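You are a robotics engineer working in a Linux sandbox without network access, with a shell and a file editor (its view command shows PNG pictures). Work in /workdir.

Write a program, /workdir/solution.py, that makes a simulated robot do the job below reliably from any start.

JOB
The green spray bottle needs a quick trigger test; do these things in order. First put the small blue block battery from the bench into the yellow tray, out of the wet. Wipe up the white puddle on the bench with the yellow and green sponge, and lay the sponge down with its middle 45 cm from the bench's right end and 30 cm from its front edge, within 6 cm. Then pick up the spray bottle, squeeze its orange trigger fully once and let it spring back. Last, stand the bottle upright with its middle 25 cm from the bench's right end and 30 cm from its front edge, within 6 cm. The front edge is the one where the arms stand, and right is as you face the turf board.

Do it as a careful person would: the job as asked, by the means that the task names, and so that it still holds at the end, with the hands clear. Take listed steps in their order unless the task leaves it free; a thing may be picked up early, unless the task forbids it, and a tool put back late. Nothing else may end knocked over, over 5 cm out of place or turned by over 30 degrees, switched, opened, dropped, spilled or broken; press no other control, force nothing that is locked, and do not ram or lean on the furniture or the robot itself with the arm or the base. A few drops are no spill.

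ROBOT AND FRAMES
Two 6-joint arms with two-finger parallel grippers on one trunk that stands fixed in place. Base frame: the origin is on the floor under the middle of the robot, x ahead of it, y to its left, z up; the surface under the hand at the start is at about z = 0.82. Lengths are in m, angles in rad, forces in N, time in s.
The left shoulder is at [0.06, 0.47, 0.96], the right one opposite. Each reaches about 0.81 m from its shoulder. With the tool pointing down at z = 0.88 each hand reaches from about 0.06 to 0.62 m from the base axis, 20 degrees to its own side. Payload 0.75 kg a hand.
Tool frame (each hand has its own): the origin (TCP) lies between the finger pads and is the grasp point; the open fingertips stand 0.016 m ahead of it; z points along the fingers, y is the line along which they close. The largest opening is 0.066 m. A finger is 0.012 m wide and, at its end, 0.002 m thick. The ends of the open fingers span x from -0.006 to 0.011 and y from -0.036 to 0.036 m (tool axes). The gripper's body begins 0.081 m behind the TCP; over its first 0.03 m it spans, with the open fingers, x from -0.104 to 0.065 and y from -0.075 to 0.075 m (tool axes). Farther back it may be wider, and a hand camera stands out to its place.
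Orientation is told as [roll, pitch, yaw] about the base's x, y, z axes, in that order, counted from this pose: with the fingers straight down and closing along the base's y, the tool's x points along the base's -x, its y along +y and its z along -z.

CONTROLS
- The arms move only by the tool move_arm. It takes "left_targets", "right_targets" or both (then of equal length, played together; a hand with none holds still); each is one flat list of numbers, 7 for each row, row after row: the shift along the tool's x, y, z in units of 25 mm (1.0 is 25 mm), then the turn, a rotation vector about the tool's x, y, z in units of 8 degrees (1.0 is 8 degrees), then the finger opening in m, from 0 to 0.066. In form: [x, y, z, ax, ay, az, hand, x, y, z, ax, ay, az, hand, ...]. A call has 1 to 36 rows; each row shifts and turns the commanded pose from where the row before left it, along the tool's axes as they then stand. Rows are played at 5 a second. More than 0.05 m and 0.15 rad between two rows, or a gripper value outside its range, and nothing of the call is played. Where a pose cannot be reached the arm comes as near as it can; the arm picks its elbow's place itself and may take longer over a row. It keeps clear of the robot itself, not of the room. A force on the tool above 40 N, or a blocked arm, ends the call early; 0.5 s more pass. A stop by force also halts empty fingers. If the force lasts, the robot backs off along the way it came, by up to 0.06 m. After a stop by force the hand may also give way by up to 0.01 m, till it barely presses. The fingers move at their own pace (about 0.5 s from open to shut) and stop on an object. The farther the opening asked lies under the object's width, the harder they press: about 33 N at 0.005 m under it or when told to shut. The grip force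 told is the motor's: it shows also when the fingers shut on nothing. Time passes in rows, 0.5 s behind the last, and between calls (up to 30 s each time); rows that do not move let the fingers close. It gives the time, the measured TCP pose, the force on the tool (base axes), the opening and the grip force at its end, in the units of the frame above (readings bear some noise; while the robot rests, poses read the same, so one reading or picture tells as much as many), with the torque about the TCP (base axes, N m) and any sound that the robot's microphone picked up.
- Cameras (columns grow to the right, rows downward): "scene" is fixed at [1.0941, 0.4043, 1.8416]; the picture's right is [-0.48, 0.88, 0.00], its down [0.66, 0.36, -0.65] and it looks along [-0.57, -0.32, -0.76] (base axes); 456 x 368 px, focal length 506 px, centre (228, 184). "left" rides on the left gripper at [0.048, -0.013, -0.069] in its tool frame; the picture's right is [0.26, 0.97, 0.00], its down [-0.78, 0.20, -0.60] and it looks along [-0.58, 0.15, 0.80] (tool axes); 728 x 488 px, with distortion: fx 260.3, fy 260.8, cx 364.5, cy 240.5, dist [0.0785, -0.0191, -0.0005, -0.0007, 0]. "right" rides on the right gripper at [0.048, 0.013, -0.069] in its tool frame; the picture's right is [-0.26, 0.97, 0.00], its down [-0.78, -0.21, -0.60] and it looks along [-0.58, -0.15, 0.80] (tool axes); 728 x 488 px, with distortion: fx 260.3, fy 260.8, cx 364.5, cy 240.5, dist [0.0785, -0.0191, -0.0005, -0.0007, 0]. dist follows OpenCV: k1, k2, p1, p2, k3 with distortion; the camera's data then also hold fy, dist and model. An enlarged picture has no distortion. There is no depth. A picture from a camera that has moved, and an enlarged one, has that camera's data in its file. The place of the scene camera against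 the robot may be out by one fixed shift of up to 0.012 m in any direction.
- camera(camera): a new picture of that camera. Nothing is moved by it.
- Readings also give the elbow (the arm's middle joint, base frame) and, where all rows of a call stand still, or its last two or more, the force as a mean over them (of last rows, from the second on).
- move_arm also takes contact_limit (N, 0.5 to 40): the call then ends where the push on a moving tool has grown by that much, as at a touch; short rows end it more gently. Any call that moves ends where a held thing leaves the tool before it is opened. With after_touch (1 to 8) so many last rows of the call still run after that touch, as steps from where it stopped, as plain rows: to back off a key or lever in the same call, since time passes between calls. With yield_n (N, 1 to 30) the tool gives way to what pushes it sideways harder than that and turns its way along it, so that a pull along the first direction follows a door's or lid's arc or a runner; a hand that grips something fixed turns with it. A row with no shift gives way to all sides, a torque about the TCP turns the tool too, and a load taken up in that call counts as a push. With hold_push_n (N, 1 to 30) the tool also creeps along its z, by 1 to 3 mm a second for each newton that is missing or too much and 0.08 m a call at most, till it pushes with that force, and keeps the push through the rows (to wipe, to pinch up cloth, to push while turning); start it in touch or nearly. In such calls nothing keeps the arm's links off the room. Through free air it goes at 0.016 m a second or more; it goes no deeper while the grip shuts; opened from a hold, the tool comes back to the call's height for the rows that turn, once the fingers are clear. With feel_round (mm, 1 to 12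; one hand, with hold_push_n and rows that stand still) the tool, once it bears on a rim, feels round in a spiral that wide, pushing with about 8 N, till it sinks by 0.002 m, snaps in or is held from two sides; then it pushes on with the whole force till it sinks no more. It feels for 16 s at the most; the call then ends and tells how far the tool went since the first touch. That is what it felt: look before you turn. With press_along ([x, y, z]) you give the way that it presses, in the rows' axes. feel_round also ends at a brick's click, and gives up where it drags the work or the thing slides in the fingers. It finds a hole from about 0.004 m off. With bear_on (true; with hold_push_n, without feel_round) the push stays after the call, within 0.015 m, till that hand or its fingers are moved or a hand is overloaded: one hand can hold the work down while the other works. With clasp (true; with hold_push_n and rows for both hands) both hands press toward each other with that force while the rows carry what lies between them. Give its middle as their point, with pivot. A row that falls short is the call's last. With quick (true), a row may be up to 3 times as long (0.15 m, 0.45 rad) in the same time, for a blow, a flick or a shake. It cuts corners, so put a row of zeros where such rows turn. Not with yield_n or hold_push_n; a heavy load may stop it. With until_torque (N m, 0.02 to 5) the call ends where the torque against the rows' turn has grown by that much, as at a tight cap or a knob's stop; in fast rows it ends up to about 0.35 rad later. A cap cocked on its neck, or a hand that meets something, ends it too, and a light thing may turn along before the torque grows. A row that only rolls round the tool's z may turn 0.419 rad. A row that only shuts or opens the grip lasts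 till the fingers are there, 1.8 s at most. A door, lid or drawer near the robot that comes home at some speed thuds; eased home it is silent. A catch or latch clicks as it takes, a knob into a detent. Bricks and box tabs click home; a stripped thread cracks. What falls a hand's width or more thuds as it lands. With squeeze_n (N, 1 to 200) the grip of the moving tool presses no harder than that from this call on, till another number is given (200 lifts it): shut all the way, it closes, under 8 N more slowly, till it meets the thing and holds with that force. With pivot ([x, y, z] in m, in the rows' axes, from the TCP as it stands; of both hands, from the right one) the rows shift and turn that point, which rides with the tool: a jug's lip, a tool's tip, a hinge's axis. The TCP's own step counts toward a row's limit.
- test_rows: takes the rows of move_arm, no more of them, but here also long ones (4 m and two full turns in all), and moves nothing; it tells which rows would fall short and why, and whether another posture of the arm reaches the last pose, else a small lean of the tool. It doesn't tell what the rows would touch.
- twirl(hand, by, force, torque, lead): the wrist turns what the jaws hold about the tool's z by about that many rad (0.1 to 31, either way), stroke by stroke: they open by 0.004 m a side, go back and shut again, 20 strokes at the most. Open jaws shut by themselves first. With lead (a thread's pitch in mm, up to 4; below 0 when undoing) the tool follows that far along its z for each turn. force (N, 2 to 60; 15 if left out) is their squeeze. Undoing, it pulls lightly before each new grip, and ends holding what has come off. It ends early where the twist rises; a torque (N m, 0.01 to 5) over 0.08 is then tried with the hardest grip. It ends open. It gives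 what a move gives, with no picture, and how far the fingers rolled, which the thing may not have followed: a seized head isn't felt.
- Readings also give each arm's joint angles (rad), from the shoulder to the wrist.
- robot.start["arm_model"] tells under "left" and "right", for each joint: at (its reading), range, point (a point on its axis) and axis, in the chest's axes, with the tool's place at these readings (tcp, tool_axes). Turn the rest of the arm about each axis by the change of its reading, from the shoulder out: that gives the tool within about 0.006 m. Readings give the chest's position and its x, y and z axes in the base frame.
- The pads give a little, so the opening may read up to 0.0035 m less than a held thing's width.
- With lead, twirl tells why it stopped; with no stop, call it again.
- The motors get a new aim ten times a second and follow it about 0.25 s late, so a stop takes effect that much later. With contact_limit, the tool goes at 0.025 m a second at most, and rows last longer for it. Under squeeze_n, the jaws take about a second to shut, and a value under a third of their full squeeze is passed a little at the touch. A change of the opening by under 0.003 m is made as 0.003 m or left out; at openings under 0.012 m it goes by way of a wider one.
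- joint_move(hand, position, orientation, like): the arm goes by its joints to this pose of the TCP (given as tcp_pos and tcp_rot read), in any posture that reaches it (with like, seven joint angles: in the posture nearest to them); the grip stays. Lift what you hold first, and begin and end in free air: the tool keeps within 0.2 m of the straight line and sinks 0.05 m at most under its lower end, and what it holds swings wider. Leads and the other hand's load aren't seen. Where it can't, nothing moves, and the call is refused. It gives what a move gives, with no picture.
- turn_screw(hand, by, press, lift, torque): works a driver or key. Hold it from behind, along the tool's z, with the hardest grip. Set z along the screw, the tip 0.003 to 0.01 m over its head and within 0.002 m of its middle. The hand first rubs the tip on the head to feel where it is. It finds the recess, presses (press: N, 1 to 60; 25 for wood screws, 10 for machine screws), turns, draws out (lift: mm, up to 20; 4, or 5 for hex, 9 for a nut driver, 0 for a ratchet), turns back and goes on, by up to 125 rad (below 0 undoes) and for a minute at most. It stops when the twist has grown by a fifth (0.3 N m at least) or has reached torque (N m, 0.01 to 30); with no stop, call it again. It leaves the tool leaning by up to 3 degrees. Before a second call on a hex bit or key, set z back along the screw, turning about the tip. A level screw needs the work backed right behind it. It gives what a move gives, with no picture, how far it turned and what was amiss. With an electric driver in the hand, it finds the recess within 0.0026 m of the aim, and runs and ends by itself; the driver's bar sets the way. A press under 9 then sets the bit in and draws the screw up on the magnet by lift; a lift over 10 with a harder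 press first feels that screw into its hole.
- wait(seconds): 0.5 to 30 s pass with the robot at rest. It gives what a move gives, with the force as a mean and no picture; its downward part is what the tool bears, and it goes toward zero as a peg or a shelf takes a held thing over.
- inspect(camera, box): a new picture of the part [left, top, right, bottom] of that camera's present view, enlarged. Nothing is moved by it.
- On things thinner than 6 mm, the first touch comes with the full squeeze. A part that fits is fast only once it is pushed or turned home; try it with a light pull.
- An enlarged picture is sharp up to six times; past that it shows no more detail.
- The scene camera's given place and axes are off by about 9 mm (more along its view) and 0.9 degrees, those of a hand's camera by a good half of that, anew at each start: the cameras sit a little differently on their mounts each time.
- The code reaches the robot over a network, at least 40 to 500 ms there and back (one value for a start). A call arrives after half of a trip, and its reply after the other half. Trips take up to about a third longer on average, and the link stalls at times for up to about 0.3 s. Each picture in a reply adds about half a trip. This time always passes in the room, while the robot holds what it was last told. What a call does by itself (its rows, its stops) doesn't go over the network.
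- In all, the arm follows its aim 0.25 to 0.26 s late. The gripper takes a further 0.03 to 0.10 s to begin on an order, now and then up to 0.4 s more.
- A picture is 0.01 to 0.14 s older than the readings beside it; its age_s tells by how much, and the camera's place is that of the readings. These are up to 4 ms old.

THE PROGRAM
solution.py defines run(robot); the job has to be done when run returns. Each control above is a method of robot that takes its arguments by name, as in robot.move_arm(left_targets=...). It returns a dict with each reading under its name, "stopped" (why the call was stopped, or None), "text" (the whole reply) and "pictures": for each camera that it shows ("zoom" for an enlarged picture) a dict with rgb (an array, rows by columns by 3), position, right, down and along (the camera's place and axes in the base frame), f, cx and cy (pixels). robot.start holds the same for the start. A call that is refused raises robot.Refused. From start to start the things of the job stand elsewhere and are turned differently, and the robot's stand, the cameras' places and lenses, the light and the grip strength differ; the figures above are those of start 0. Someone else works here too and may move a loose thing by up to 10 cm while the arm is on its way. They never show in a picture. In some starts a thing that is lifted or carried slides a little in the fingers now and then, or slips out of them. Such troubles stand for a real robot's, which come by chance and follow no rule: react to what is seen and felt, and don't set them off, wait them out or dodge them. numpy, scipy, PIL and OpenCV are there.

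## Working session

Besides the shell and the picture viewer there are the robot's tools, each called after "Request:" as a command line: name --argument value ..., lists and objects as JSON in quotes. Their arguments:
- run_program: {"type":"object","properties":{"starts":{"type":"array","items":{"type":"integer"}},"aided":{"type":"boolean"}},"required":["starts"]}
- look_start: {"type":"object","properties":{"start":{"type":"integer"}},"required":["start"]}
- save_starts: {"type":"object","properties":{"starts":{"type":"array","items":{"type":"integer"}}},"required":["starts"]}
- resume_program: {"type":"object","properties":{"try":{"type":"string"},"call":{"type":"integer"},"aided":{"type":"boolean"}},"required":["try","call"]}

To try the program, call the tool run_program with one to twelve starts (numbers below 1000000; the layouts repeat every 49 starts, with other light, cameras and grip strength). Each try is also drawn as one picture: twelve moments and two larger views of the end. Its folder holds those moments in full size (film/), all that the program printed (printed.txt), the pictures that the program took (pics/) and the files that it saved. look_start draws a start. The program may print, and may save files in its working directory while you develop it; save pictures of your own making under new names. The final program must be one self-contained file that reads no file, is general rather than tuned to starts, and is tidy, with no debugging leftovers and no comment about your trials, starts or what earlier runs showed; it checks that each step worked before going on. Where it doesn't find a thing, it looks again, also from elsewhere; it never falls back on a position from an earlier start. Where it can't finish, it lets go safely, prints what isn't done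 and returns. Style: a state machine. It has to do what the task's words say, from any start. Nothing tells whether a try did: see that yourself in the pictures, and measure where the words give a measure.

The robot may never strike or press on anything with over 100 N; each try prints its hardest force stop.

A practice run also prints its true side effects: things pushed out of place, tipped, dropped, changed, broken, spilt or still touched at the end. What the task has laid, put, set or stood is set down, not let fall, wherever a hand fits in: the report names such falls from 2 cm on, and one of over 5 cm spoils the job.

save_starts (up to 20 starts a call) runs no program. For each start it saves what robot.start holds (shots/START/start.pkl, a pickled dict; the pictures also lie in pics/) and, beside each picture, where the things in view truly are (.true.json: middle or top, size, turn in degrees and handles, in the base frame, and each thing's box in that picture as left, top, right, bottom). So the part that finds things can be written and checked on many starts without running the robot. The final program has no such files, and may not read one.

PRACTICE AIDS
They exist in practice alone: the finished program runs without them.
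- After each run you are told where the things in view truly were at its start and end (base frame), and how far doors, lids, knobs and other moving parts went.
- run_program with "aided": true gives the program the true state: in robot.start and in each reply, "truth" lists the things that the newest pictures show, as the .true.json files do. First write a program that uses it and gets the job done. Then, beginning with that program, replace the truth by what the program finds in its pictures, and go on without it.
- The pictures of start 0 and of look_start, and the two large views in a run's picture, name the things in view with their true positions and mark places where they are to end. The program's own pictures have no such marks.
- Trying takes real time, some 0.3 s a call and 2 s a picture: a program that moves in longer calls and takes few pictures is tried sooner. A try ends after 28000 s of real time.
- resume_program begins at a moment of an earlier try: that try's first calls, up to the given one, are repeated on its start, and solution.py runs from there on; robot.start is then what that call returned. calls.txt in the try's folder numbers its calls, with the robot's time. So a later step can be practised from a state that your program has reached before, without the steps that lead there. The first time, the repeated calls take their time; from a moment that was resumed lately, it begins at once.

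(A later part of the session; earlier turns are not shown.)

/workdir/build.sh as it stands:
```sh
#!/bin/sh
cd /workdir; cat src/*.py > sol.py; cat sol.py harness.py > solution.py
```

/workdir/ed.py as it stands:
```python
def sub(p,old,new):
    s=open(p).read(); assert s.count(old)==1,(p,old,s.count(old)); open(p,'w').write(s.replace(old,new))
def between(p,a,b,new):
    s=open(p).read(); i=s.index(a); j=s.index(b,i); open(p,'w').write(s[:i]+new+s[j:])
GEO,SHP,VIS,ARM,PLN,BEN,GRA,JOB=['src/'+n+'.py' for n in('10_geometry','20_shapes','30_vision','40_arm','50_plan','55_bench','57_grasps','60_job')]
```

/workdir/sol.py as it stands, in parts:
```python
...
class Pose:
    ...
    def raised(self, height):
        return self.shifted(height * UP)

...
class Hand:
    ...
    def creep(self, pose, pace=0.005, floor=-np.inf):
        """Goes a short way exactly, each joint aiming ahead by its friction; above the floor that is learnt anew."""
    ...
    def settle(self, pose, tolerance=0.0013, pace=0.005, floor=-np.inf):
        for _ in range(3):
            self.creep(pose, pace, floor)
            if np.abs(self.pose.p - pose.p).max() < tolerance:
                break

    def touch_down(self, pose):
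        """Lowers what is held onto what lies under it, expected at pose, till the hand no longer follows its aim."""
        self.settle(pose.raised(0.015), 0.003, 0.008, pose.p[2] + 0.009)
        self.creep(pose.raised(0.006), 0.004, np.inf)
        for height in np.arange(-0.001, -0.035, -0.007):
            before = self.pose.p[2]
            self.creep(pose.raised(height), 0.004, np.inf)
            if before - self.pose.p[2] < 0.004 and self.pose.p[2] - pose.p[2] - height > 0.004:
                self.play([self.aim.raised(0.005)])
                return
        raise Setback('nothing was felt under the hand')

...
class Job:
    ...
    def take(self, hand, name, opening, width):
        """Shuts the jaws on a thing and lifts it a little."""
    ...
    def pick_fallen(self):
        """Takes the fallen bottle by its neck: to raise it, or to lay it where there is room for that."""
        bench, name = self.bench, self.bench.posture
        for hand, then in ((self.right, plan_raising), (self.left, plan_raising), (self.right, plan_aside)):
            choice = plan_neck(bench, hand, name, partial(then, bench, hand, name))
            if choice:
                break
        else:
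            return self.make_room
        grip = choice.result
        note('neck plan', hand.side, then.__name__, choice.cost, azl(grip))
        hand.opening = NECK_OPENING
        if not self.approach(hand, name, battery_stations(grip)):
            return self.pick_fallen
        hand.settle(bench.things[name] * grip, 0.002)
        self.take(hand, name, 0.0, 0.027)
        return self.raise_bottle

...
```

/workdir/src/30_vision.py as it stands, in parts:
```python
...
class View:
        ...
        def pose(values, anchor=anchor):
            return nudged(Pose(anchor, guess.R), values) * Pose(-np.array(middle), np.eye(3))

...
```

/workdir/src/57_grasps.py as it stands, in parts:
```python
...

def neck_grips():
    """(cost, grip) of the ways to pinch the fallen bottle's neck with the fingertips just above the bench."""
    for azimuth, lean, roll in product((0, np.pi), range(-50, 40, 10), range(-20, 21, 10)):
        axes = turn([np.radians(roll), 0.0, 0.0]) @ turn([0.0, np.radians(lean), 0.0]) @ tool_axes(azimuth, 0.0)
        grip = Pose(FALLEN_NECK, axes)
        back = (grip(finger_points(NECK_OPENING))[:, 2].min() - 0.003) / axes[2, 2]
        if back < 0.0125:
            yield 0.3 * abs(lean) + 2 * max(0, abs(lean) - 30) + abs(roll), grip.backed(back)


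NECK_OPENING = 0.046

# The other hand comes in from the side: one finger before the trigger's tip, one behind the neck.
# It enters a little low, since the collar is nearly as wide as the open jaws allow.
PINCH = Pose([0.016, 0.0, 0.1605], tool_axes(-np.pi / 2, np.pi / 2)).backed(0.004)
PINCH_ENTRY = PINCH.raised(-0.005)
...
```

```bash
cd /workdir; cat runs/029_start5/log.txt | cut -c1-260 | grep -v "^stroke" | sed -n 1,150p
```

```text
  #1 2.5 l 8  [0.3313, 0.125, 1.1107] F [-13.8, 17.5, -14.2] w 0.066 0.0 
  #2 4.9 r 8  [0.3991, -0.1273, 1.1141] F [-18.8, -18.7, -15.3] w 0.066 0.1 
  #3 7.8 l 10  [0.2721, 0.3999, 1.1196] F [9.8, -5.5, 8.7] w 0.066 0.0 
  #4 10.4 r 9  [0.2494, -0.3318, 1.1022] F [7.5, 7.4, 5.6] w 0.066 0.0 
  #5 camera {'camera': 'right'}
  #6 13.9 r 8  [0.4203, -0.2215, 1.1448] F [-14.0, -8.0, -12.6] w 0.066 0.1 
  #7 camera {'camera': 'right'}
  #8 17.0 r 5  [0.2964, -0.1437, 1.1352] F [11.0, 14.0, 10.3] w 0.066 0.1 
  #9 camera {'camera': 'right'}
  #10 20.5 r 9  [0.2738, -0.4009, 1.1203] F [9.1, 4.3, 7.1] w 0.066 0.0 
  #11 22.7 l 7  [0.2571, 0.205, 1.1007] F [-7.1, 10.3, -11.3] w 0.066 0.1 
  #12 camera {'camera': 'left'}
  #13 26.4 l 8  [0.4438, 0.2774, 1.082] F [-14.2, 6.4, -7.9] w 0.066 0.1 
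  #14 camera {'camera': 'left'}
survey {'battery': [0.562, -0.015, 175.118], 'tray': [0.518, 0.26, 56.666], 'sponge': [0.324, 0.199, 57.429], 'bottle': [0.356, -0.15, 164.479]} [18.7, 24.8, 14.7, 18.3, 0.0, 0.0] 0.19 -0.402 (723, [0.331, 0.001]) [[0.0011, -3.2, -2.5, 1.4, True], [0.0042, -1.
bottle plan 40.7 az180 ln20
  #15 30.2 l 8  [0.2787, 0.3976, 1.1162] F [9.5, -4.7, 8.5] w 0.066 0.1 
  #16 32.8 r 9  [0.3277, -0.1454, 1.0975] F [-7.1, -13.1, -8.6] w 0.066 0.1 
  #17 camera {'camera': 'right'}
locate bottle [ 0.353 -0.154] moved [-2.4 -3.9] -0.544 score 8.3 err [0.7 0.3 2.9] [-2.8 -2.2  1.4]
  #18 35.5 r 6  [0.336, -0.1484, 1.0617] F [0.4, 3.1, 7.1] w 0.066 0.1 
  #19 camera {'camera': 'right'}
locate bottle [ 0.354 -0.154] moved [1.1 0.4] -0.375 score 11.2 err [0.7 0.3 3.3] [-3.1 -2.7  1.4]
  #20 39.2 r 11  [0.3521, -0.1524, 1.0235] F [0.7, 1.1, 5.6] w 0.066 0.2 
  #21 40.8 r 3  [0.3522, -0.1526, 1.0228] F [-3.9, -2.2, 3.5] w 0.024 32.7 
  #22 42.8 r 6  [0.3515, -0.1532, 1.0431] F [-0.8, -0.9, -13.5] w 0.024 32.9 
  #23 camera {'camera': 'right'}
in hand bottle 0.573 [-0.068  0.954 -0.503] [-0.589  0.338 -0.034]
  #24 45.4 r 6  [0.3315, -0.1875, 1.0346] F [10.9, 17.4, -2.7] w 0.024 33.1 
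  #25 46.8 r 3  [0.3314, -0.1927, 1.035] F [11.6, 16.6, 0.0] w 0.024 32.6 
  #26 48.4 r 4  [0.33, -0.1925, 1.0279] F [12.0, 14.7, -0.8] w 0.024 32.9 
  #27 50.0 r 4  [0.331, -0.1919, 1.0226] F [2.0, 5.4, 13.9] w 0.024 32.8 
  #28 51.6 r 4  [0.3322, -0.1927, 1.0224] F [1.6, 8.3, 21.9] w 0.024 33.0 
  #29 52.6 r 1  [0.3322, -0.1927, 1.0225] F [-7.5, -7.7, 4.5] w 0.024 33.5 
  #30 54.2 r 3  [0.3328, -0.1927, 1.0186] F [-3.9, -5.7, -0.4] w 0.066 0.0 
  #31 55.8 r 4  [0.3332, -0.1928, 1.029] F [1.8, 1.6, -8.6] w 0.066 0.0 
TOPPLE [ 0.334 -0.193  0.82 ] 150.0 [-0.5   -0.866  0.   ]
  #32 58.0 r 7  [0.2886, -0.2691, 1.0263] F [7.2, 11.3, 4.3] w 0.066 0.0 
  #33 59.4 r 3  [0.2876, -0.2696, 1.0931] F [-0.4, -0.4, -7.8] w 0.066 0.0 
  #34 62.6 r 12  [0.2445, -0.3314, 1.0994] F [2.8, 3.6, -1.7] w 0.066 0.1 
  #35 camera {'camera': 'right'}
  #36 66.0 r 8  [0.4205, -0.2213, 1.1407] F [-16.3, -8.7, -12.6] w 0.066 0.0 
  #37 camera {'camera': 'right'}
  #38 68.6 r 5  [0.2977, -0.1445, 1.1317] F [11.4, 12.7, 10.9] w 0.066 0.1 
  #39 camera {'camera': 'right'}
  #40 71.7 r 9  [0.2721, -0.3997, 1.116] F [9.5, 3.3, 6.4] w 0.066 0.1 
  #41 73.9 l 7  [0.2595, 0.2021, 1.0925] F [-7.0, 11.4, -10.2] w 0.066 0.1 
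  #42 camera {'camera': 'left'}
  #43 76.9 l 7  [0.446, 0.2772, 1.0776] F [-14.8, 6.1, -7.6] w 0.066 0.0 
  #44 camera {'camera': 'left'}
survey {'tray': [0.518, 0.259, 57.578], 'sponge': [0.325, 0.196, 58.293], 'bottle on its right side': [0.305, -0.278, -123.184]} [28.3, 17.5, 0.0, 11.5, 3.7] 0.19 -0.402 (723, [0.331, 0.001]) [[0.0009, -3.4, -3.1, 1.6, True], [0.0047, -1.8, 0.8, 0.3, True]]
neck plan right plan_raising 27.4 az180 ln10
  #45 80.4 l 8  [0.2716, 0.4004, 1.116] F [9.2, -5.3, 8.1] w 0.066 0.1 
  #46 82.9 r 7  [0.2469, -0.3695, 0.9393] F [-1.2, -0.2, 5.8] w 0.046 0.0 
  #47 camera {'camera': 'right'}
locate bottle on its right side [ 0.312 -0.274] moved [7.  4.6] -2.1 score 13.5 err [ 0.3  0.2 -4.4] [-1.6 -3.5  1.6]
  #48 86.1 r 9  [0.2559, -0.354, 0.8779] F [-0.3, -0.9, 8.2] w 0.046 0.0 
  #49 camera {'camera': 'right'}
locate bottle on its right side [ 0.309 -0.276] moved [-3.1 -2.8] -0.49 score 6.5 err [ 0.3  0.2 -4.6] [ 0.2 -2.8  1.6]
  #50 89.3 r 9  [0.253, -0.3541, 0.8463] F [1.8, -1.7, 7.4] w 0.046 0.1 
  #51 90.9 r 3  [0.2529, -0.3543, 0.8459] F [2.7, -2.2, 9.6] w 0.026 33.0 
  #52 92.9 r 6  [0.2533, -0.3532, 0.874] F [2.1, 3.5, -16.9] w 0.026 33.4 
  #53 camera {'camera': 'right'}
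in hand bottle on its right side 0.377 [-2.8 -2.7  0.2] [ 2.7 -2.3 -2.1]
  #54 96.7 r 11  [0.2833, -0.3555, 0.9087] F [-9.5, -7.6, -3.8] w 0.026 32.8 
  #55 camera {'camera': 'right'}
in hand bottle on its right side 0.557 [ 2.8 -0.3 -0.4] [  1.3 -12.3  -0.5]
  #56 99.5 r 7  [0.2994, -0.3429, 0.9364] F [-3.4, -2.8, -1.3] w 0.0 24.6 ['stopped in row 5 (right hand): the held thing left the tool; the commanded pose is now the measured one']
SETBACK raise_bottle the right arm stopped in row 5 (right hand): the held thing left the tool; the commanded pose is now the measured one
  #57 100.5 l 0 {'hand': 'left', 'position': [0.2702061413870938, 0.3994334063643595, 1.1152856622403642], 'like': [0.333, -0.574, 0.0, 1.923, 0.03856324360779111, 1.5902041419812196, -0.01616361430570119], 'orientation': [0.03508356180005168, -0.2029440028425
  #58 102.3 r 3  [0.2999, -0.3433, 0.9364] F [-0.3, -1.5, 0.0] w 0.066 0.1 
  #59 104.5 r 7  [0.3014, -0.3376, 0.984] F [1.6, -0.1, -9.0] w 0.066 0.1 
  #60 107.7 r 12  [0.2703, -0.3989, 1.1167] F [2.0, 2.8, -7.6] w 0.066 0.1 
  #61 108.7 r 0 {'hand': 'right', 'position': [0.2697405816276291, -0.3997027939789266, 1.1245662337636042], 'like': [0.311, -0.52, 0.0, 1.873, 0.00870618181546431, 1.6639577000726016, 0.016786327779302654], 'orientation': [0.011123149704965474, -0.15237960971
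  #62 110.5 r 5  [0.2421, -0.3352, 1.1072] F [-7.0, -6.2, -9.3] w 0.066 0.1 
  #63 camera {'camera': 'right'}
  #64 113.8 r 8  [0.4218, -0.219, 1.1393] F [-14.9, -9.4, -12.2] w 0.066 0.1 
  #65 camera {'camera': 'right'}
  #66 116.5 r 5  [0.3007, -0.1397, 1.1325] F [11.9, 15.5, 11.2] w 0.066 0.1 
  #67 camera {'camera': 'right'}
  #68 119.6 r 9  [0.2716, -0.3969, 1.1203] F [9.1, 4.0, 6.2] w 0.066 0.1 
  #69 121.8 l 7  [0.259, 0.2026, 1.0892] F [-7.7, 11.5, -10.2] w 0.066 0.0 
  #70 camera {'camera': 'left'}
  #71 124.9 l 7  [0.4484, 0.2755, 1.0707] F [-15.0, 6.8, -7.8] w 0.066 0.1 
  #72 camera {'camera': 'left'}
survey {'tray': [0.518, 0.259, 57.599], 'sponge': [0.325, 0.196, 58.175], 'bottle on its right side': [0.297, -0.301, -94.715]} [24.7, 15.0, 0.0, 8.2, 2.7] 0.19 -0.402 (723, [0.331, 0.001]) [[0.0014, -3.1, -3.3, 1.3, True], [0.0046, -2.0, 0.8, 0.2, True]]
neck plan right plan_raising 20.3 az180 ln10
  #73 128.3 l 8  [0.2732, 0.3958, 1.1134] F [9.6, -6.0, 6.9] w 0.066 0.2 
  #74 131.1 r 10  [0.2879, -0.4102, 0.9355] F [0.4, 1.6, 7.0] w 0.046 0.2 
  #75 camera {'camera': 'right'}
locate bottle on its right side [ 0.298 -0.303] moved [ 1.8 -2.3] -1.5 score 11.4 err [-0.   0.1  3.8] [-6.3 -0.9  1.3]
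  #76 134.3 r 9  [0.2868, -0.4023, 0.8628] F [0.4, -0.4, 7.4] w 0.046 0.1 
  #77 camera {'camera': 'right'}
locate bottle on its right side [ 0.299 -0.301] moved [1.  2.1] -1.1 score 8.9 err [-0.   0.1  4.6] [-5.8  2.6  1.3]
  #78 137.5 r 8  [0.2842, -0.398, 0.8398] F [-2.6, -1.3, 8.3] w 0.047 2.4 ['stops so far: 1, the hardest at 53 N', 'stopped in row 8 (right hand): the force on the tool passed its limit at 53 N (the readings are from after the stop); the commanded pose is now 
SETBACK pick_fallen the right arm stopped in row 8 (right hand): the force on the tool passed its limit at 53 N (the readings are from after the stop); the commanded pose is now the measured one
  #79 138.5 l 0 {'hand': 'left', 'position': [0.26997225636475264, 0.39935394547689484, 1.1153623774566614], 'like': [0.37, -0.55, 0.0, 1.913, 0.04232427585352291, 1.5915928460207576, -0.020977106730755767], 'orientation': [0.03785006587538861, -0.202092850280
  #80 140.1 r 3  [0.2869, -0.3982, 0.8408] F [0.2, 0.9, 0.4] w 0.066 0.1 ['stops so far: 1, the hardest at 53 N']
  #81 142.5 r 8  [0.2898, -0.403, 0.8906] F [1.9, 0.2, -10.4] w 0.066 0.1 ['stops so far: 1, the hardest at 53 N']
  #82 145.3 r 10  [0.272, -0.3977, 1.107] F [2.9, -1.0, -7.7] w 0.066 0.2 ['stops so far: 1, the hardest at 53 N']
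  #83 146.3 r 0 {'hand': 'right', 'position': [0.2700342022285648, -0.3995729024523706, 1.1154191078483275], 'like': [0.237, -0.599, 0.0, 1.974, 0.10014684157526027, 1.5297414319125835, -0.05537531583186734], 'orientation': [0.08588491433309692, -0.27330980740
  #84 148.1 r 5  [0.2431, -0.334, 1.0985] F [-6.5, -6.0, -10.2] w 0.066 0.0 ['stops so far: 1, the hardest at 53 N']
  #85 camera {'camera': 'right'}
  #86 151.4 r 8  [0.442, -0.2046, 1.0811] F [-12.9, -9.0, -7.3] w 0.066 0.1 ['stops so far: 1, the hardest at 53 N']
  #87 camera {'camera': 'right'}
  #88 154.0 r 6  [0.3126, -0.124, 1.074] F [11.5, 14.2, 5.8] w 0.066 0.1 ['stops so far: 1, the hardest at 53 N']
  #89 camera {'camera': 'right'}
  #90 157.4 r 10  [0.2726, -0.3969, 1.1098] F [9.2, 4.1, 5.7] w 0.066 0.0 ['stops so far: 1, the hardest at 53 N']
  #91 159.6 l 7  [0.2593, 0.2028, 1.0843] F [-8.1, 11.6, -9.4] w 0.066 0.1 ['stops so far: 1, the hardest at 53 N']
  #92 camera {'camera': 'left'}
  #93 162.6 l 7  [0.4513, 0.2769, 1.0712] F [-15.0, 7.8, -7.6] w 0.066 0.0 ['stops so far: 1, the hardest at 53 N']
  #94 camera {'camera': 'left'}
survey {'tray': [0.516, 0.26, 57.249], 'sponge': [0.324, 0.198, 58.079], 'bottle on its right side': [0.291, -0.303, -101.358]} [24.7, 9.9, 0.0, 8.6, 3.6] 0.19 -0.402 (723, [0.331, 0.001]) [[0.0046, -3.2, -2.2, 1.9, True], [0.0049, -1.5, 1.2, 0.1, True]]
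neck plan right plan_raising 25.2 az180 ln30
  #95 166.0 l 8  [0.2736, 0.3978, 1.1089] F [8.9, -5.6, 8.4] w 0.066 0.1 ['stops so far: 1, the hardest at 53 N']
  #96 169.0 r 11  [0.2639, -0.4329, 0.9249] F [1.4, 0.2, 7.3] w 0.046 0.1 ['stops so far: 1, the hardest at 53 N']
  #97 camera {'camera': 'right'}
locate bottle on its right side [ 0.3   -0.309] moved [ 8.7 -5.9] -1.2 score 12.2 err [-0.2 -0.7  4.4] [-6.2  2.1  1.9]
  #98 172.3 r 9  [0.2737, -0.4085, 0.8634] F [0.2, -2.2, 7.8] w 0.046 0.0 ['stops so far: 1, the hardest at 53 N']
  #99 camera {'camera': 'right'}
locate bottle on its right side [ 0.303 -0.309] moved [3.3 0.2] -1.1 score 5.3 err [-0.2 -0.7  2.4] [-5.3  3.   1.9]
  #100 175.3 r 8  [0.2787, -0.4038, 0.8427] F [-9.0, -14.8, 34.7] w 0.046 3.2 ['stops so far: 1, the hardest at 53 N']
  #101 176.4 r 3  [0.2784, -0.4037, 0.8428] F [-2.1, -0.9, 5.3] w 0.046 1.4 ['stops so far: 2, the hardest at 53 N', 'stopped in row 2 (right hand): the force on the tool passed its limit at 40 N (the readings are from after the stop); the commanded pose is no
SETBACK pick_fallen the right arm stopped in row 2 (right hand): the force on the tool passed its limit at 40 N (the readings are from after the stop); the commanded pose is now the measured one
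  #102 177.4 l 0 {'hand': 'left', 'position': [0.26990316267295195, 0.39872048138327115, 1.115054205271106], 'like': [0.351, -0.564, 0.0, 1.941, 0.03799839819091888, 1.5825418192493055, -0.022646792830626043], 'orientation': [0.03306074690427546, -0.2110627354
  #103 179.0 r 3  [0.2802, -0.4044, 0.8434] F [1.8, -2.4, -0.9] w 0.066 0.0 ['stops so far: 2, the hardest at 53 N']
  #104 181.2 r 7  [0.2779, -0.4166, 0.8908] F [1.9, 2.7, -12.4] w 0.066 0.0 ['stops so far: 2, the hardest at 53 N']
  #105 184.2 r 11  [0.2676, -0.3973, 1.1142] F [-6.3, -3.5, -8.9] w 0.066 0.1 ['stops so far: 2, the hardest at 53 N']
  #106 185.2 r 0 {'hand': 'right', 'position': [0.27018571829846444, -0.39882895991515216, 1.1175551687778427], 'like': [0.271, -0.628, 0.0, 1.97, 0.08192456227721955, 1.52922850254209, -0.02696128016576463], 'orientation': [0.07516593415153, -0.27842591203257
  #107 187.1 r 5  [0.2423, -0.3329, 1.0996] F [-6.3, -5.9, -8.6] w 0.066 0.1 ['stops so far: 2, the hardest at 53 N']
  #108 camera {'camera': 'right'}
  #109 190.4 r 8  [0.4384, -0.2007, 1.0829] F [-12.0, -7.7, -5.7] w 0.066 0.0 ['stops so far: 2, the hardest at 53 N']
  #110 camera {'camera': 'right'}
  #111 193.0 r 6  [0.3128, -0.1209, 1.074] F [8.7, 11.6, 3.3] w 0.066 0.1 ['stops so far: 2, the hardest at 53 N']
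  #112 camera {'camera': 'right'}
  #113 196.3 r 10  [0.2731, -0.3975, 1.1146] F [9.6, 4.1, 7.5] w 0.066 0.1 ['stops so far: 2, the hardest at 53 N']
  #114 198.5 l 7  [0.2607, 0.1994, 1.0857] F [-7.7, 11.2, -10.6] w 0.066 0.0 ['stops so far: 2, the hardest at 53 N']
  #115 camera {'camera': 'left'}
  #116 201.6 l 7  [0.4467, 0.2753, 1.0682] F [-14.2, 7.3, -7.7] w 0.066 0.0 ['stops so far: 2, the hardest at 53 N']
  #117 camera {'camera': 'left'}
survey {'tray': [0.516, 0.26, 56.936], 'sponge': [0.323, 0.199, 57.767], 'bottle on its right side': [0.291, -0.305, -109.694]} [24.7, 10.0, 0.0, 8.3, 3.7] 0.19 -0.402 (723, [0.331, 0.001]) [[0.0041, -3.0, -1.9, 1.9, True], [0.0049, -1.4, 1.3, -0.2, True]]
neck plan right plan_raising 27.8 az180 ln14
  #118 205.1 l 8  [0.2751, 0.395, 1.1122] F [9.4, -5.7, 7.3] w 0.066 0.0 ['stops so far: 2, the hardest at 53 N']
  #119 207.7 r 9  [0.2434, -0.4009, 0.9379] F [-2.9, 2.0, 6.5] w 0.046 0.0 ['stops so far: 2, the hardest at 53 N']
  #120 camera {'camera': 'right'}
locate bottle on its right side [ 0.293 -0.312] moved [ 1.1 -6.7] -0.847 score 10.4 err [-0.1 -1.4  6.2] [-6.7  1.4  1.9]
  #121 210.9 r 9  [0.2535, -0.4015, 0.8681] F [-0.3, 1.7, 8.3] w 0.046 0.0 ['stops so far: 2, the hardest at 53 N']
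  #122 camera {'camera': 'right'}
locate bottle on its right side [ 0.299 -0.311] moved [6.3 1.3] -1.1 score 8.5 err [-0.1 -1.4  6.7] [-5.7  3.5  1.9]
  #123 214.2 r 9  [0.2596, -0.3992, 0.844] F [-1.4, -1.0, 5.2] w 0.046 1.9 ['stops so far: 3, the hardest at 61 N', 'stopped in row 9 (right hand): the force on the tool passed its limit at 61 N (the readings are from after the stop); the commanded pose is now
```

View /workdir/runs/029_start5/film.png

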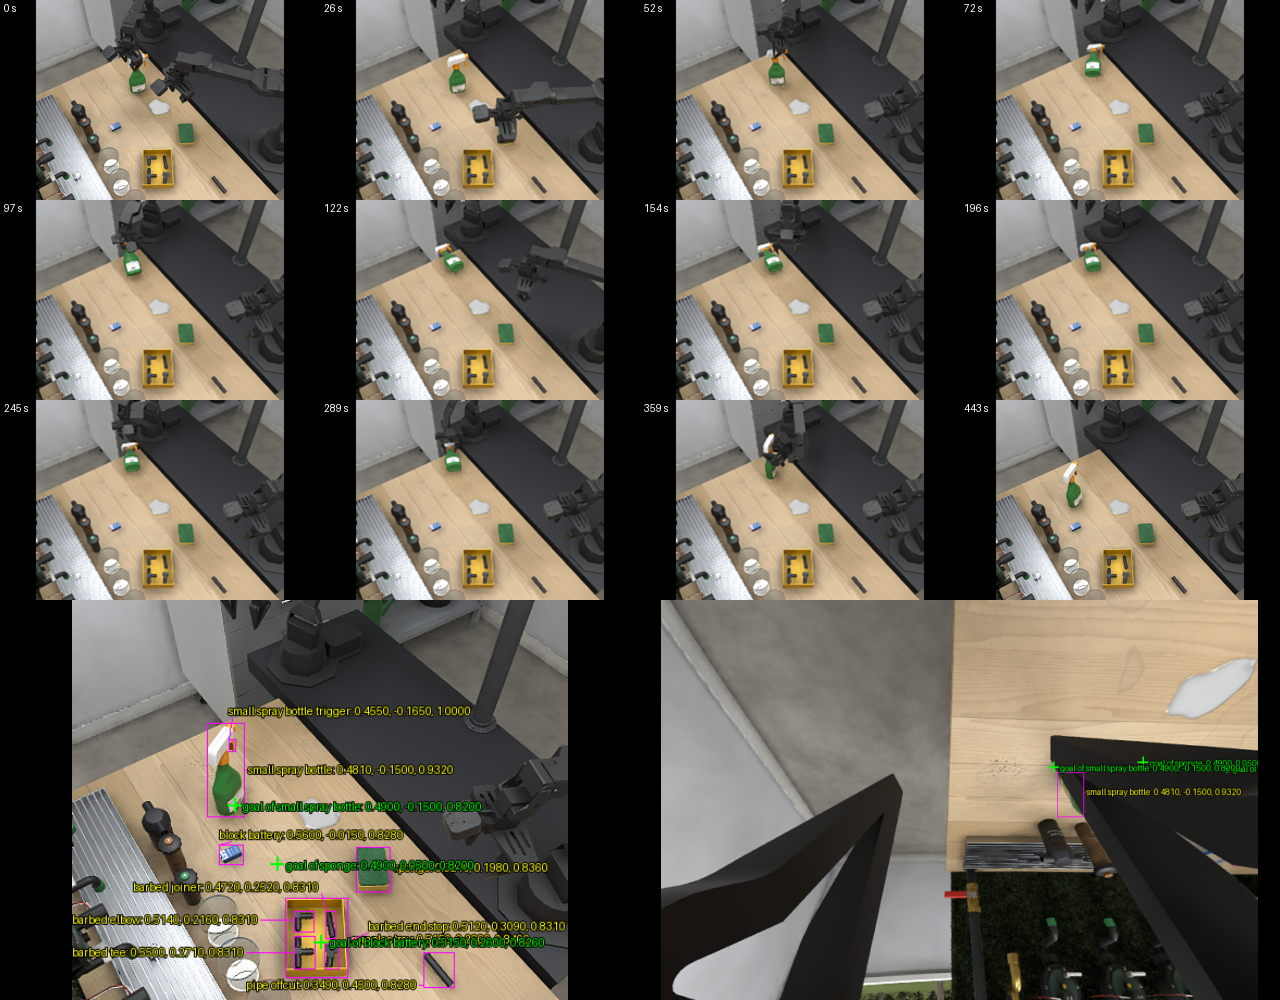

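```bash
cd /workdir; cp -r src old/src_029; cat > e12.py <<'EOF'
from ed import *
sub(JOB, """        hand.settle(bench.things[name] * grip, 0.002)
        self.take(hand, name, 0.0, 0.027)
""", """        lowest = (bench.things[name] * grip).raised(-TIP_CLEARANCE)
        with suppress(Setback):
            hand.touch_down(lowest, 0.012)
        hand.creep(hand.pose.raised(0.001), floor=np.inf)
        self.take(hand, name, 0.0, 0.027)
""")
sub(ARM, """    def touch_down(self, pose):
        \"\"\"Lowers what is held onto what lies under it, expected at pose, till the hand no longer follows its aim.\"\"\"
""", """    def touch_down(self, pose, deepest=0.035):
        \"\"\"Lowers the hand onto what lies under it, expected at pose, till it no longer follows its aim.\"\"\"
""")
sub(ARM, "np.arange(-0.001, -0.035, -0.007)", "np.arange(-0.001, -deepest, -0.007)")
sub(GRA, "[:, 2].min() - 0.003) / axes[2, 2]", "[:, 2].min() - TIP_CLEARANCE) / axes[2, 2]")
sub(GRA, """NECK_OPENING = 0.046

""", "")
sub(GRA, """def neck_grips():""", """NECK_OPENING = 0.046
TIP_CLEARANCE = 0.003


def neck_grips():""")
EOF
python3 e12.py; sed -n 45,75p src/57_grasps.py; cat dev_topple.py; cat build_topple.sh
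```

```text
def bottle_grips(skews):
    """(cost, grip) of the ways to hold the bottle by the sides of its head, clear of the trigger."""
    for azimuth, skew, lean in product((0, 180), skews, range(-30, 50, 10)):
        grip = Pose([0.0, 0.0, 0.199], tool_axes(np.radians(azimuth + skew), np.radians(lean))).backed(0.008)
        yield 0.1 * azimuth + 3 * abs(skew) + 0.3 * abs(lean - 30 * np.cos(np.radians(azimuth))), grip


NECK_OPENING = 0.046
TIP_CLEARANCE = 0.003


def neck_grips():
    """(cost, grip) of the ways to pinch the fallen bottle's neck with the fingertips just above the bench."""
    for azimuth, lean, roll in product((0, np.pi), range(-50, 40, 10), range(-20, 21, 10)):
        axes = turn([np.radians(roll), 0.0, 0.0]) @ turn([0.0, np.radians(lean), 0.0]) @ tool_axes(azimuth, 0.0)
        grip = Pose(FALLEN_NECK, axes)
        back = (grip(finger_points(NECK_OPENING))[:, 2].min() - TIP_CLEARANCE) / axes[2, 2]
        if back < 0.0125:
            yield 0.3 * abs(lean) + 2 * max(0, abs(lean) - 30) + abs(roll), grip.backed(back)


# The other hand comes in from the side: one finger before the trigger's tip, one behind the neck.
# It enters a little low, since the collar is nearly as wide as the open jaws allow.
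PINCH = Pose([0.016, 0.0, 0.1605], tool_axes(-np.pi / 2, np.pi / 2)).backed(0.004)
PINCH_ENTRY = PINCH.raised(-0.005)
SQUEEZE_LIFT = 0.06


def squared(grip):
    """A grip after the jaws have turned the thing till its sides lie flat on them."""
    across = grip.R[:, 1]

# ======== practice for the fallen bottle: the hand pushes it over first
class Job(Job):
    toppled = False
    def review(self):
        if self.toppled:
            return self.finish if STAND in self.done or self.bench.off_goal('bottle') < GOAL_LIMIT else self.choose
        return self.topple
    def topple(self):
        b, hand = self.bench, self.right
        rng = np.random.default_rng(int(1e4 * abs(self.robot.start['left_tcp_pos'][0]) + 1e4 * abs(self.robot.start['right_tcp_pos'][1])))
        self.done |= {STOW, WIPE, LAY, SQUEEZE}; b.dry = True
        self.pick_bottle()
        spot = np.array([b.front + rng.uniform(.1, .26), b.right + rng.uniform(.18, .3)]); want = rng.uniform(-np.pi, np.pi)
        place = plan_placing(b, hand, 'bottle', self.held.grip, spots_near(spot, .03, .03), lambda yaw: 60 * abs(wrap(yaw - want, np.pi))).result
        self.go(hand, (place * self.held.grip).raised(0.025))
        hand.touch_down(place * self.held.grip); hand.grip(OPEN); self.held = None
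        hand.creep(hand.pose.raised(.008))
        way = place.R[:, 1] * rng.choice([1, -1])
        if hand.linkage.slack(hand.pose.shifted(.09 * way)) < 0 or (place.p + .12 * way)[0] < b.front: way = -way
        note('TOPPLE', place.p, np.degrees(place.yaw), way)
        hand.move(hand.pose.shifted(.09 * way), pace=.015); hand.move(hand.pose.raised(.07))
        self.toppled = True
        return self.survey
#!/bin/sh
cd /workdir; ./build.sh; cat dev_topple.py >> solution.py
```

```bash
cd /workdir; cat src/30_vision.py
```

```text
# ---------------------------------------------------------------- pictures

WOOD_RGB = np.array([205.0, 178.0, 140.0], np.float32)


def ramp(value, zero, one):
    return np.clip((value - zero) / (one - zero), 0.0, 1.0)


class View:
    """One picture without distortion, as maps that tell how well each pixel fits each colour."""

    def __init__(self, picture, wood=None):
        rgb = np.ascontiguousarray(picture['rgb'])
        self.height, self.width = rgb.shape[:2]
        self.focal = np.array([picture['f'], picture.get('fy', picture['f'])], float)
        self.centre = np.array([picture['cx'], picture['cy']], float) - 0.5
        self.seen = np.ones(rgb.shape[:2], np.uint8)
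        if picture.get('dist') is not None:
            K = np.array([[self.focal[0], 0, self.centre[0]], [0, self.focal[1], self.centre[1]], [0, 0, 1]])
            maps = cv2.initUndistortRectifyMap(K, np.array(picture['dist'], float), None, K,
                                               (self.width, self.height), cv2.CV_32FC1)
            rgb = cv2.remap(rgb, *maps, cv2.INTER_LINEAR, borderMode=cv2.BORDER_REPLICATE)
            self.seen = cv2.remap(self.seen, *maps, cv2.INTER_NEAREST)
        axes = np.column_stack([picture['right'], picture['down'], picture['along']])
        self.tool = Pose(picture['position'], Rotation.from_matrix(axes).as_matrix())
        self.mount = WORLD
        self.rgb = cv2.GaussianBlur(rgb.astype(np.float32), (0, 0), 0.7)
        self.wood = self._wood_colour(wood)
        self.colour = self._colour_maps()

    @property
    def camera(self):
        return self.tool * self.mount

    def _wood_colour(self, known):
        """The bench's colour in this picture, which sets the white balance."""
        colours = self.rgb[::4, ::4] + 1
        if known is None:
            pixels = np.dstack(np.meshgrid(np.arange(0, self.width, 4), np.arange(0, self.height, 4)))
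            x, y = self.on_level(pixels, BENCH_Z)[..., :2].transpose(2, 0, 1)
            tint = np.log(colours / WOOD_RGB)
            like = (x > 0.3) & (x < 0.6) & (y > -0.28) & (y < 0.6) & (np.ptp(tint, axis=2) < 0.3)
        else:
            tint = np.log(colours / known)
            like = np.ptp(tint, axis=2) < 0.1
        like &= np.abs(tint[..., 1]) < 0.6
        if like.mean() < 0.02:
            return WOOD_RGB if known is None else known
        return np.median(colours[like], axis=0)

    def _colour_maps(self):
        balanced = self.rgb * (WOOD_RGB / self.wood)
        r, g, b = cv2.split(balanced + 8)
        red, blue, light = np.log(r / g), np.log(b / g), balanced.max(axis=2) / WOOD_RGB[0]
        glare = ramp(self.rgb.min(axis=2), 235, 250)
        lit = ramp(light, 0.08, 0.16)
        warm = ramp(blue, -0.36, -0.56) * ramp(red, -0.15, 0.0) * lit
        grey = np.maximum(ramp(blue, -0.17, -0.08) * ramp(red, -0.22, -0.1), glare)
        dark = ramp(light, 0.55, 0.25)
        return {'green': ramp(red, -0.03, -0.3) * ramp(blue, -0.03, -0.15) * lit,
                'yellow': warm,
                'orange': warm * ramp(red + 0.1 * blue, 0.0, 0.12),
                'white': grey * ramp(light, 0.35, 0.6),
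                'blue': ramp(blue, 0.06, 0.2) * ramp(red, -0.05, -0.2) * lit,
                'print': np.maximum(ramp(blue, -0.17, -0.06), glare),
                'dark': dark,
                'wood': (1 - ramp(np.abs(blue + 0.24), 0.07, 0.13)) * (1 - ramp(np.abs(red - 0.14), 0.06, 0.12))
                * ramp(light, 0.3, 0.45)}

    def pixels(self, points):
        """Where points given in the camera's frame show."""
        return points[..., :2] / np.maximum(points[..., 2:], 0.004) * self.focal + self.centre

    def project(self, points):
        return self.pixels(self.camera.inverse()(points))

    def on_level(self, pixels, z):
        """The points at height z that show at these pixels."""
        flat = (np.asarray(pixels, float) - self.centre) / self.focal
        rays = np.concatenate([flat, np.ones_like(flat[..., :1])], axis=-1) @ self.camera.R.T
        return self.camera.p + rays * ((z - self.camera.p[2]) / np.minimum(rays[..., 2:], -0.02))

    def outlines(self, shape, relative):
        """(colour, corners, pixels) of each part's outline, the farthest part first."""
        found = []
        for colour, corners in shape:
            points = relative(corners)
            if points[:, 2].max() > 0.01:
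                pixels = np.clip(self.pixels(points), -8000, 8000)
                hull = cv2.convexHull(pixels.astype(np.float32), returnPoints=False)[:, 0]
                found.append((-np.linalg.norm(points.mean(axis=0)), colour, corners[hull], pixels[hull]))
        return [part[1:] for part in sorted(found, key=lambda part: part[0])]

    def cover(self, shape, relative, grow=0):
        """Mask of the pixels that a shape covers."""
        mask = np.zeros((self.height, self.width), np.uint8)
        for _, _, pixels in self.outlines(shape, relative):
            fill(mask, pixels, 1)
        return cv2.dilate(mask, np.ones((2 * grow + 1,) * 2, np.uint8)) if grow else mask

    def hide(self, shape, relative, grow):
        self.seen = self.seen & (1 - self.cover(shape, relative, grow))


def fill(image, pixels, value):
    cv2.fillConvexPoly(image, np.round(pixels * 8).astype(np.int32), value, shift=3)


def sample(image, pixels, nearest=False):
    grid = np.ascontiguousarray(np.atleast_3d(pixels).reshape(len(pixels), -1, 2), np.float32)
    values = cv2.remap(image, grid, None, cv2.INTER_NEAREST if nearest else cv2.INTER_LINEAR)
    return values.reshape(pixels.shape[:-1] + image.shape[2:])


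def outline_points(view, shape, relative):
    """Points along the edges at which a shape's colour ends: (colour, points, pixels, outward normals)."""
    parts = view.outlines(shape, relative)
    number = {colour: k + 1 for k, colour in enumerate(dict.fromkeys(colour for colour, _ in shape))}
    labels = np.zeros((view.height, view.width), np.uint8)
    for colour, _, pixels in parts:
        fill(labels, pixels, number[colour])
    for colour, corners, pixels in parts:
        sides = np.roll(pixels, -1, axis=0) - pixels
        lengths = np.linalg.norm(sides, axis=1) + 1e-9
        ends = np.cumsum(lengths)
        along = np.arange(1.0, ends[-1], max(3.0, ends[-1] / 400))
        if not len(along):
            continue
        side = np.searchsorted(ends, along)
        share = 1 - (ends[side] - along) / lengths[side]
        points = corners[side] + share[:, None] * (np.roll(corners, -1, axis=0) - corners)[side]
        normals = sides[side][:, ::-1] * [1, -1] / lengths[side, None]
        at = view.pixels(relative(points))
        keep = ((sample(labels, at - 1.5 * normals, True) == number[colour])
                & (sample(labels, at + 2.5 * normals, True) != number[colour])
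                & (sample(view.seen, at + 3 * normals, True) > 0) & (sample(view.seen, at - 3 * normals, True) > 0))
        if keep.any():
            yield colour, points[keep], at[keep], normals[keep]


def match_edges(view, shape, relative, reach):
    """Seeks each outline point's edge in the picture within reach pixels: points, normals, targets, found."""
    steps = np.arange(-reach - 3, reach + 4)
    matches = []
    for colour, points, at, normals in outline_points(view, shape, relative):
        line = at[:, None] + steps[None, :, None] * normals[:, None]
        profile, seen = sample(view.colour[colour], line), sample(view.seen, line, True)
        n = len(steps) - 6
        drop = sum(profile[:, k:k + n] - profile[:, 6 - k:6 - k + n] for k in range(3)) / 3
        drop = drop * seen[:, :n] * seen[:, 6:]
        best = np.argmax(drop * (1 - 0.3 * np.abs(steps[3:-3]) / reach), axis=1)
        rough = at + steps[3:-3][best, None] * normals
        across = sample(view.rgb, rough[:, None] + np.arange(-3, 4)[None, :, None] * normals[:, None])
        contrast = (across[:, 0] - across[:, -1])[:, None]
        falls = np.maximum(-(np.diff(across, axis=1) * contrast).sum(axis=2), 0) ** 2 + 1e-9
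        offset = falls @ np.arange(-2.5, 3) / falls.sum(axis=1)
        matches.append((points, normals, rough + offset[:, None] * normals, drop[np.arange(len(best)), best] > 0.3))
    if not matches:
        return np.zeros((0, 3)), np.zeros((0, 2)), np.zeros((0, 2)), np.zeros(0, bool)
    return tuple(np.concatenate(column) for column in zip(*matches))


def misses(view, relative, points, normals, targets):
    return ((view.pixels(relative(points)) - targets) * normals).sum(axis=1)


def improve(matches, values, spread, widths):
    """One robust least-squares step for numbers that are expected within spread of zero.

    Each match is (view, edges, which, place): place() makes the shape's pose in that camera's frame
    from the numbers with the indices in which.
    """
    all_slopes, all_misses = [], []
    for view, edges, which, place in matches:
        own = values[which]
        tried = np.array([misses(view, place(own + nudge), *edges)
                          for nudge in np.vstack([0 * own, 1e-5 * np.eye(len(own))])])
        all_slopes.append(np.zeros((tried.shape[1], len(values))))
        all_slopes[-1][:, which] = (tried[1:] - tried[0]).T / 1e-5
        all_misses.append(tried[0])
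    slopes, miss = np.vstack(all_slopes), np.concatenate(all_misses)
    step = np.zeros(len(values))
    for width in widths:
        weights = 0.3 / (1 + ((miss + slopes @ step) / max(width, 1.0)) ** 2) ** 2 / max(1.0, widths[-1]) ** 2
        normal = slopes.T @ (slopes * weights[:, None]) + np.diag(spread ** -2)
        step = -np.linalg.solve(normal, slopes.T @ (weights * miss) + values / spread ** 2)
    return values + step


Fit = namedtuple('Fit', 'values share edges')


def fit_edges(view, shape, place, spread, reaches=(20, 14, 10, 6, 4, 4)):
    """Fits the numbers of place() so that a shape's outline lies on the picture's edges.

    Gives the numbers, the share of the visible outline that then lies on edges, and those edges.
    """
    values = np.zeros(len(spread))
    for reach in reaches:
        *edges, found = match_edges(view, shape, place(values), reach)
        values = improve([(view, [column[found] for column in edges], np.arange(len(values)), place)],
                         values, np.array(spread), reach * np.array([0.6, 0.4, 0.25, 0.25]))
    *edges, found = match_edges(view, shape, place(values), 4)
    good = found & (np.abs(misses(view, place(values), *edges)) < 2.5)
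    return Fit(values, float(good.sum() / max(len(good), 1)), [column[good] for column in edges])


def overlap(view, shape, relative):
    """How well the picture has a shape's colours where the shape would show, and how much of it is in view.

    Of a shape that is very near, a sixth of the picture counts as all.
    """
    parts = view.outlines(shape, relative)
    labels = np.zeros((view.height, view.width), np.uint8)
    for k, (_, _, pixels) in enumerate(parts):
        fill(labels, pixels, k + 1)
    shown = labels * view.seen
    if shown.sum() == 0:
        return 0.0, 0.0
    area = max(np.count_nonzero(labels), max(cv2.contourArea(pixels.astype(np.float32)) for _, _, pixels in parts))
    agree = sum(view.colour[colour][shown == k + 1].sum() for k, (colour, _, _) in enumerate(parts))
    count = np.count_nonzero(shown)
    return float(agree / count), min(1.0, count / min(area, labels.size / 6))


def slide(view, shape, poses, anchor, radius):
    """Slides each pose's outline over the picture, by up to radius at the anchor point.

    Gives (score, pose, the pixel to which the anchor went) for each, the best first.
    """
    relative = view.camera.inverse()
    depth = relative(anchor)[2]
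    placed = [view.outlines(shape, relative * pose) for pose in poses]
    if depth < 0.03 or not all(placed):
        return []
    middle = view.project(anchor)
    pixels = np.vstack([part[2] for parts in placed for part in parts])
    low, high = np.maximum(pixels.min(axis=0), middle - 400), np.minimum(pixels.max(axis=0), middle + 400)
    scale = min(1.0, 80 / (high - low).max())
    margin = int(min(radius / depth, 1.0) * view.focal[0] * scale) + 1
    size = np.ceil((high - low) * scale).astype(int) + 1
    crop = np.array([[scale, 0, margin - low[0] * scale], [0, scale, margin - low[1] * scale]])
    votes = {colour: cv2.warpAffine((2 * view.colour[colour] - 1) * view.seen * (3 if colour == 'orange' else 1),
                                    crop, tuple(size + 2 * margin))
             for colour in dict(shape)}
    found = []
    for pose, parts in zip(poses, placed):
        labels = np.zeros(size[::-1], np.uint8)
        for colour, _, outline in parts:
            fill(labels, (outline - low) * scale, list(votes).index(colour) + 1)
        score = sum(cv2.matchTemplate(vote, (labels == k + 1).astype(np.float32), cv2.TM_CCORR)
                    for k, vote in enumerate(votes.values()))
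        _, best, _, at = cv2.minMaxLoc(score)
        if best > 0:
            found.append((best, pose, middle + (np.array(at) - margin) / scale))
    return sorted(found, key=lambda item: -item[0])


def search_bench(view, shape, spot, radius, yaws):
    """The two poses on the bench near a spot at which a shape best covers its colours."""
    level = BENCH_Z + 0.7 * max(corners[:, 2].max() for _, corners in shape)
    chosen = []
    for _, pose, pixel in slide(view, shape, [Pose.on_bench(spot[0], spot[1], yaw) for yaw in yaws],
                                np.array([spot[0], spot[1], level]), radius):
        if len(chosen) < 2 and all(abs(wrap(pose.yaw - other.yaw)) > 0.6 for other in chosen):
            chosen.append(Pose.on_bench(*view.on_level(pixel, level)[:2], pose.yaw))
    return chosen


# The pose of a thing on the bench in one view, and what that tells about the height and tilt of the hand.
Sighting = namedtuple('Sighting', 'view pose correction edges score')


def sight(view, name, guesses, tilt):
    """The best fit of a thing on the bench near one of the guesses, or None; tilt is the doubt in the hand's."""
    shape, best = KINDS[name].shape, None
    for pose in guesses:
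        def place(values, pose=pose):
            return (nudged(view.tool, np.r_[0, 0, values[3:], 0]) * view.mount).inverse() * pose.moved(values)

        fit = fit_edges(view, shape, place, [0.02, 0.02, 0.3, 0.005, tilt, tilt])
        agree, shown = overlap(view, shape, place(fit.values))
        score = fit.share ** 2 * agree * np.sqrt(shown * len(fit.edges[0]))
        if (fit.share > 0.55 and agree > 0.55 and shown > 0.25 and len(fit.edges[0]) > 10
                and abs(fit.values[3]) < 0.02 and (best is None or score > best.score)):
            best = Sighting(view, pose.moved(fit.values), np.r_[0, 0, fit.values[3:], 0], fit.edges, score)
    return best


def sightings(view, name, tilt):
    """Every place in a view at which a patch of a thing's colour fits that thing, the best first."""
    kind, found = KINDS[name], []
    mask = cv2.morphologyEx((view.colour[kind.colour] > 0.5).astype(np.uint8) & view.seen, cv2.MORPH_CLOSE,
                            np.ones((5, 5), np.uint8))
    _, _, stats, middles = cv2.connectedComponentsWithStats(mask)
    for area, middle in zip(stats[1:, cv2.CC_STAT_AREA], middles[1:]):
        spot = view.on_level(middle, BENCH_Z + kind.height)
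        size = np.sqrt(area) * view.camera.inverse()(spot)[2] / view.focal[0]
        if area > 12 and 0.35 < size / kind.size < 2.2 and 0.12 < spot[0] < 0.8 and -0.6 < spot[1] < 0.65:
            guesses = search_bench(view, kind.shape, spot, 0.7 * kind.size, np.arange(0, kind.period, np.pi / 12))
            found.append(sight(view, name, guesses, tilt))
    return sorted(filter(None, found), key=lambda sighting: -sighting.score)


def strength(group):
    return sum(sighting.score for sighting in group)


def agreeing(found, period):
    """The strongest group of sightings that show a thing at one place and turn, the best first."""
    found = sorted(found, key=lambda sighting: -sighting.score)
    groups = [[lead] + [other for other in found if other.view is not lead.view
                        and np.linalg.norm(other.pose.p - lead.pose.p) < 0.06
                        and abs(wrap(other.pose.yaw - lead.pose.yaw, period)) < 0.35] for lead in found]
    return max(groups, key=strength, default=[])


def credible(found):
    """Of each thing's sightings, the group that can be believed; the bottle has one posture only."""
    groups = {name: agreeing(found[name], KINDS[name].period) for name in found}
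    surplus = {name: strength(group) - KINDS[name].doubtful for name, group in groups.items()}
    unlikely = sorted(POSTURES, key=surplus.get)[:-1]
    return {name: group for name, group in groups.items() if surplus[name] > 0 and name not in unlikely}


def adjust(views, groups, tilt):
    """Fits the errors of both hands and the poses of the things to all sightings at once.

    views holds each hand's views and groups each thing's sightings. The views are corrected;
    the result is each hand's error and each thing's pose.
    """
    spread, matches = [], []

    def unknowns(*spreads):
        spread.extend(spreads)
        return list(range(len(spread) - len(spreads), len(spread)))

    of_hand = {hand: unknowns(0.004, 0.004, 0.006, tilt, tilt, tilt) for hand in views}
    of_view = {view: of_hand[hand] + unknowns(0.002, 0.002, 0.003, 0.012, 0.012, 0.012)
               for hand in views for view in views[hand]}
    of_thing = {name: unknowns(0.05, 0.05, 0.3) for name in groups}
    for name, group in groups.items():
        lead = group[0].pose
        for view, pose, _, edges, _ in group:
            twin = lead.moved([0, 0, pose.yaw - lead.yaw - wrap(pose.yaw - lead.yaw, KINDS[name].period)])

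            def place(values, view=view, twin=twin):
                return (nudged(view.tool, values[:6] + values[6:12]) * view.mount).inverse() * twin.moved(values[12:])

            matches.append((view, edges, of_view[view] + of_thing[name], place))
    values = np.zeros(len(spread))
    for width in (40, 15, 6, 3, 2) if matches else ():
        values = improve(matches, values, np.array(spread), [width] * 2)
    for view, which in of_view.items():
        view.tool = nudged(view.tool, values[which[:6]] + values[which[6:]])
    return ({hand: values[which] for hand, which in of_hand.items()},
            {name: groups[name][0].pose.moved(values[which]) for name, which in of_thing.items()})


def fit_free(view, shape, guess, middle, radius):
    """Fits a shape in all six ways near a guess, turning it about its point middle: the pose and the edges' share."""
    anchors, fits = [guess(middle)], []
    depth = view.camera.inverse()(anchors[0])[2]
    for _, _, pixel in slide(view, shape, [guess], anchors[0], radius):
        anchors.append(view.camera(np.append((pixel - view.centre) / view.focal, 1) * depth))
    for anchor in anchors:
        def pose(values, anchor=anchor):
            return nudged(Pose(anchor, guess.R), values) * Pose(-np.array(middle), np.eye(3))

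        fit = fit_edges(view, shape, lambda values: view.camera.inverse() * pose(values), [0.008] * 3 + [0.06] * 3)
        fits.append((pose(fit.values), fit.share))
    return max(fits, key=lambda fit: fit[1])


def colour_at(views, colour, points, things):
    """How well points have a colour, as the views show that see them past the things, and how well they are seen."""
    total, weight = np.zeros(points.shape[:-1]), np.zeros(points.shape[:-1])
    for view in views:
        clear = view.seen
        for name, pose in things.items():
            clear = clear & (1 - view.cover(KINDS[name].shape, view.camera.inverse() * pose, 5))
        local = view.camera.inverse()(points)
        pixels = np.clip(view.pixels(local), -1e4, 1e4)
        steepness = (view.camera.p[2] - points[..., 2]) / np.linalg.norm(local, axis=-1)
        sharpness = sample(clear, pixels, True) * (local[..., 2] > 0.03) * np.clip(steepness, 0, 1) ** 3
        total += sharpness * sample(view.colour[colour], pixels)
        weight += sharpness
    return total / (weight + 1e-9), weight


def level_grid(x, y, step, z=BENCH_Z):
    xs, ys = np.meshgrid(np.arange(*x, step), np.arange(*y, step), indexing='ij')
    return np.dstack([xs, ys, np.full_like(xs, z)])


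def wood_begins(wood, weight, places):
    """The place along the first axis at which the bench's wood begins, or None."""
    seen = weight > 0.1
    profile = ((2 * wood - 1) * seen).sum(axis=1) / (seen.sum(axis=1) + 5)
    steps = np.correlate(profile, np.repeat([-1.0, 1.0], 8) / 16, 'valid')
    best = int(np.argmax(steps))
    return float(places[best + 7:best + 9].mean()) if steps[best] > 0.55 else None
```

```bash
cd /workdir; ./build_topple.sh; python3 -m py_compile solution.py && echo ok
```

```text
ok
```

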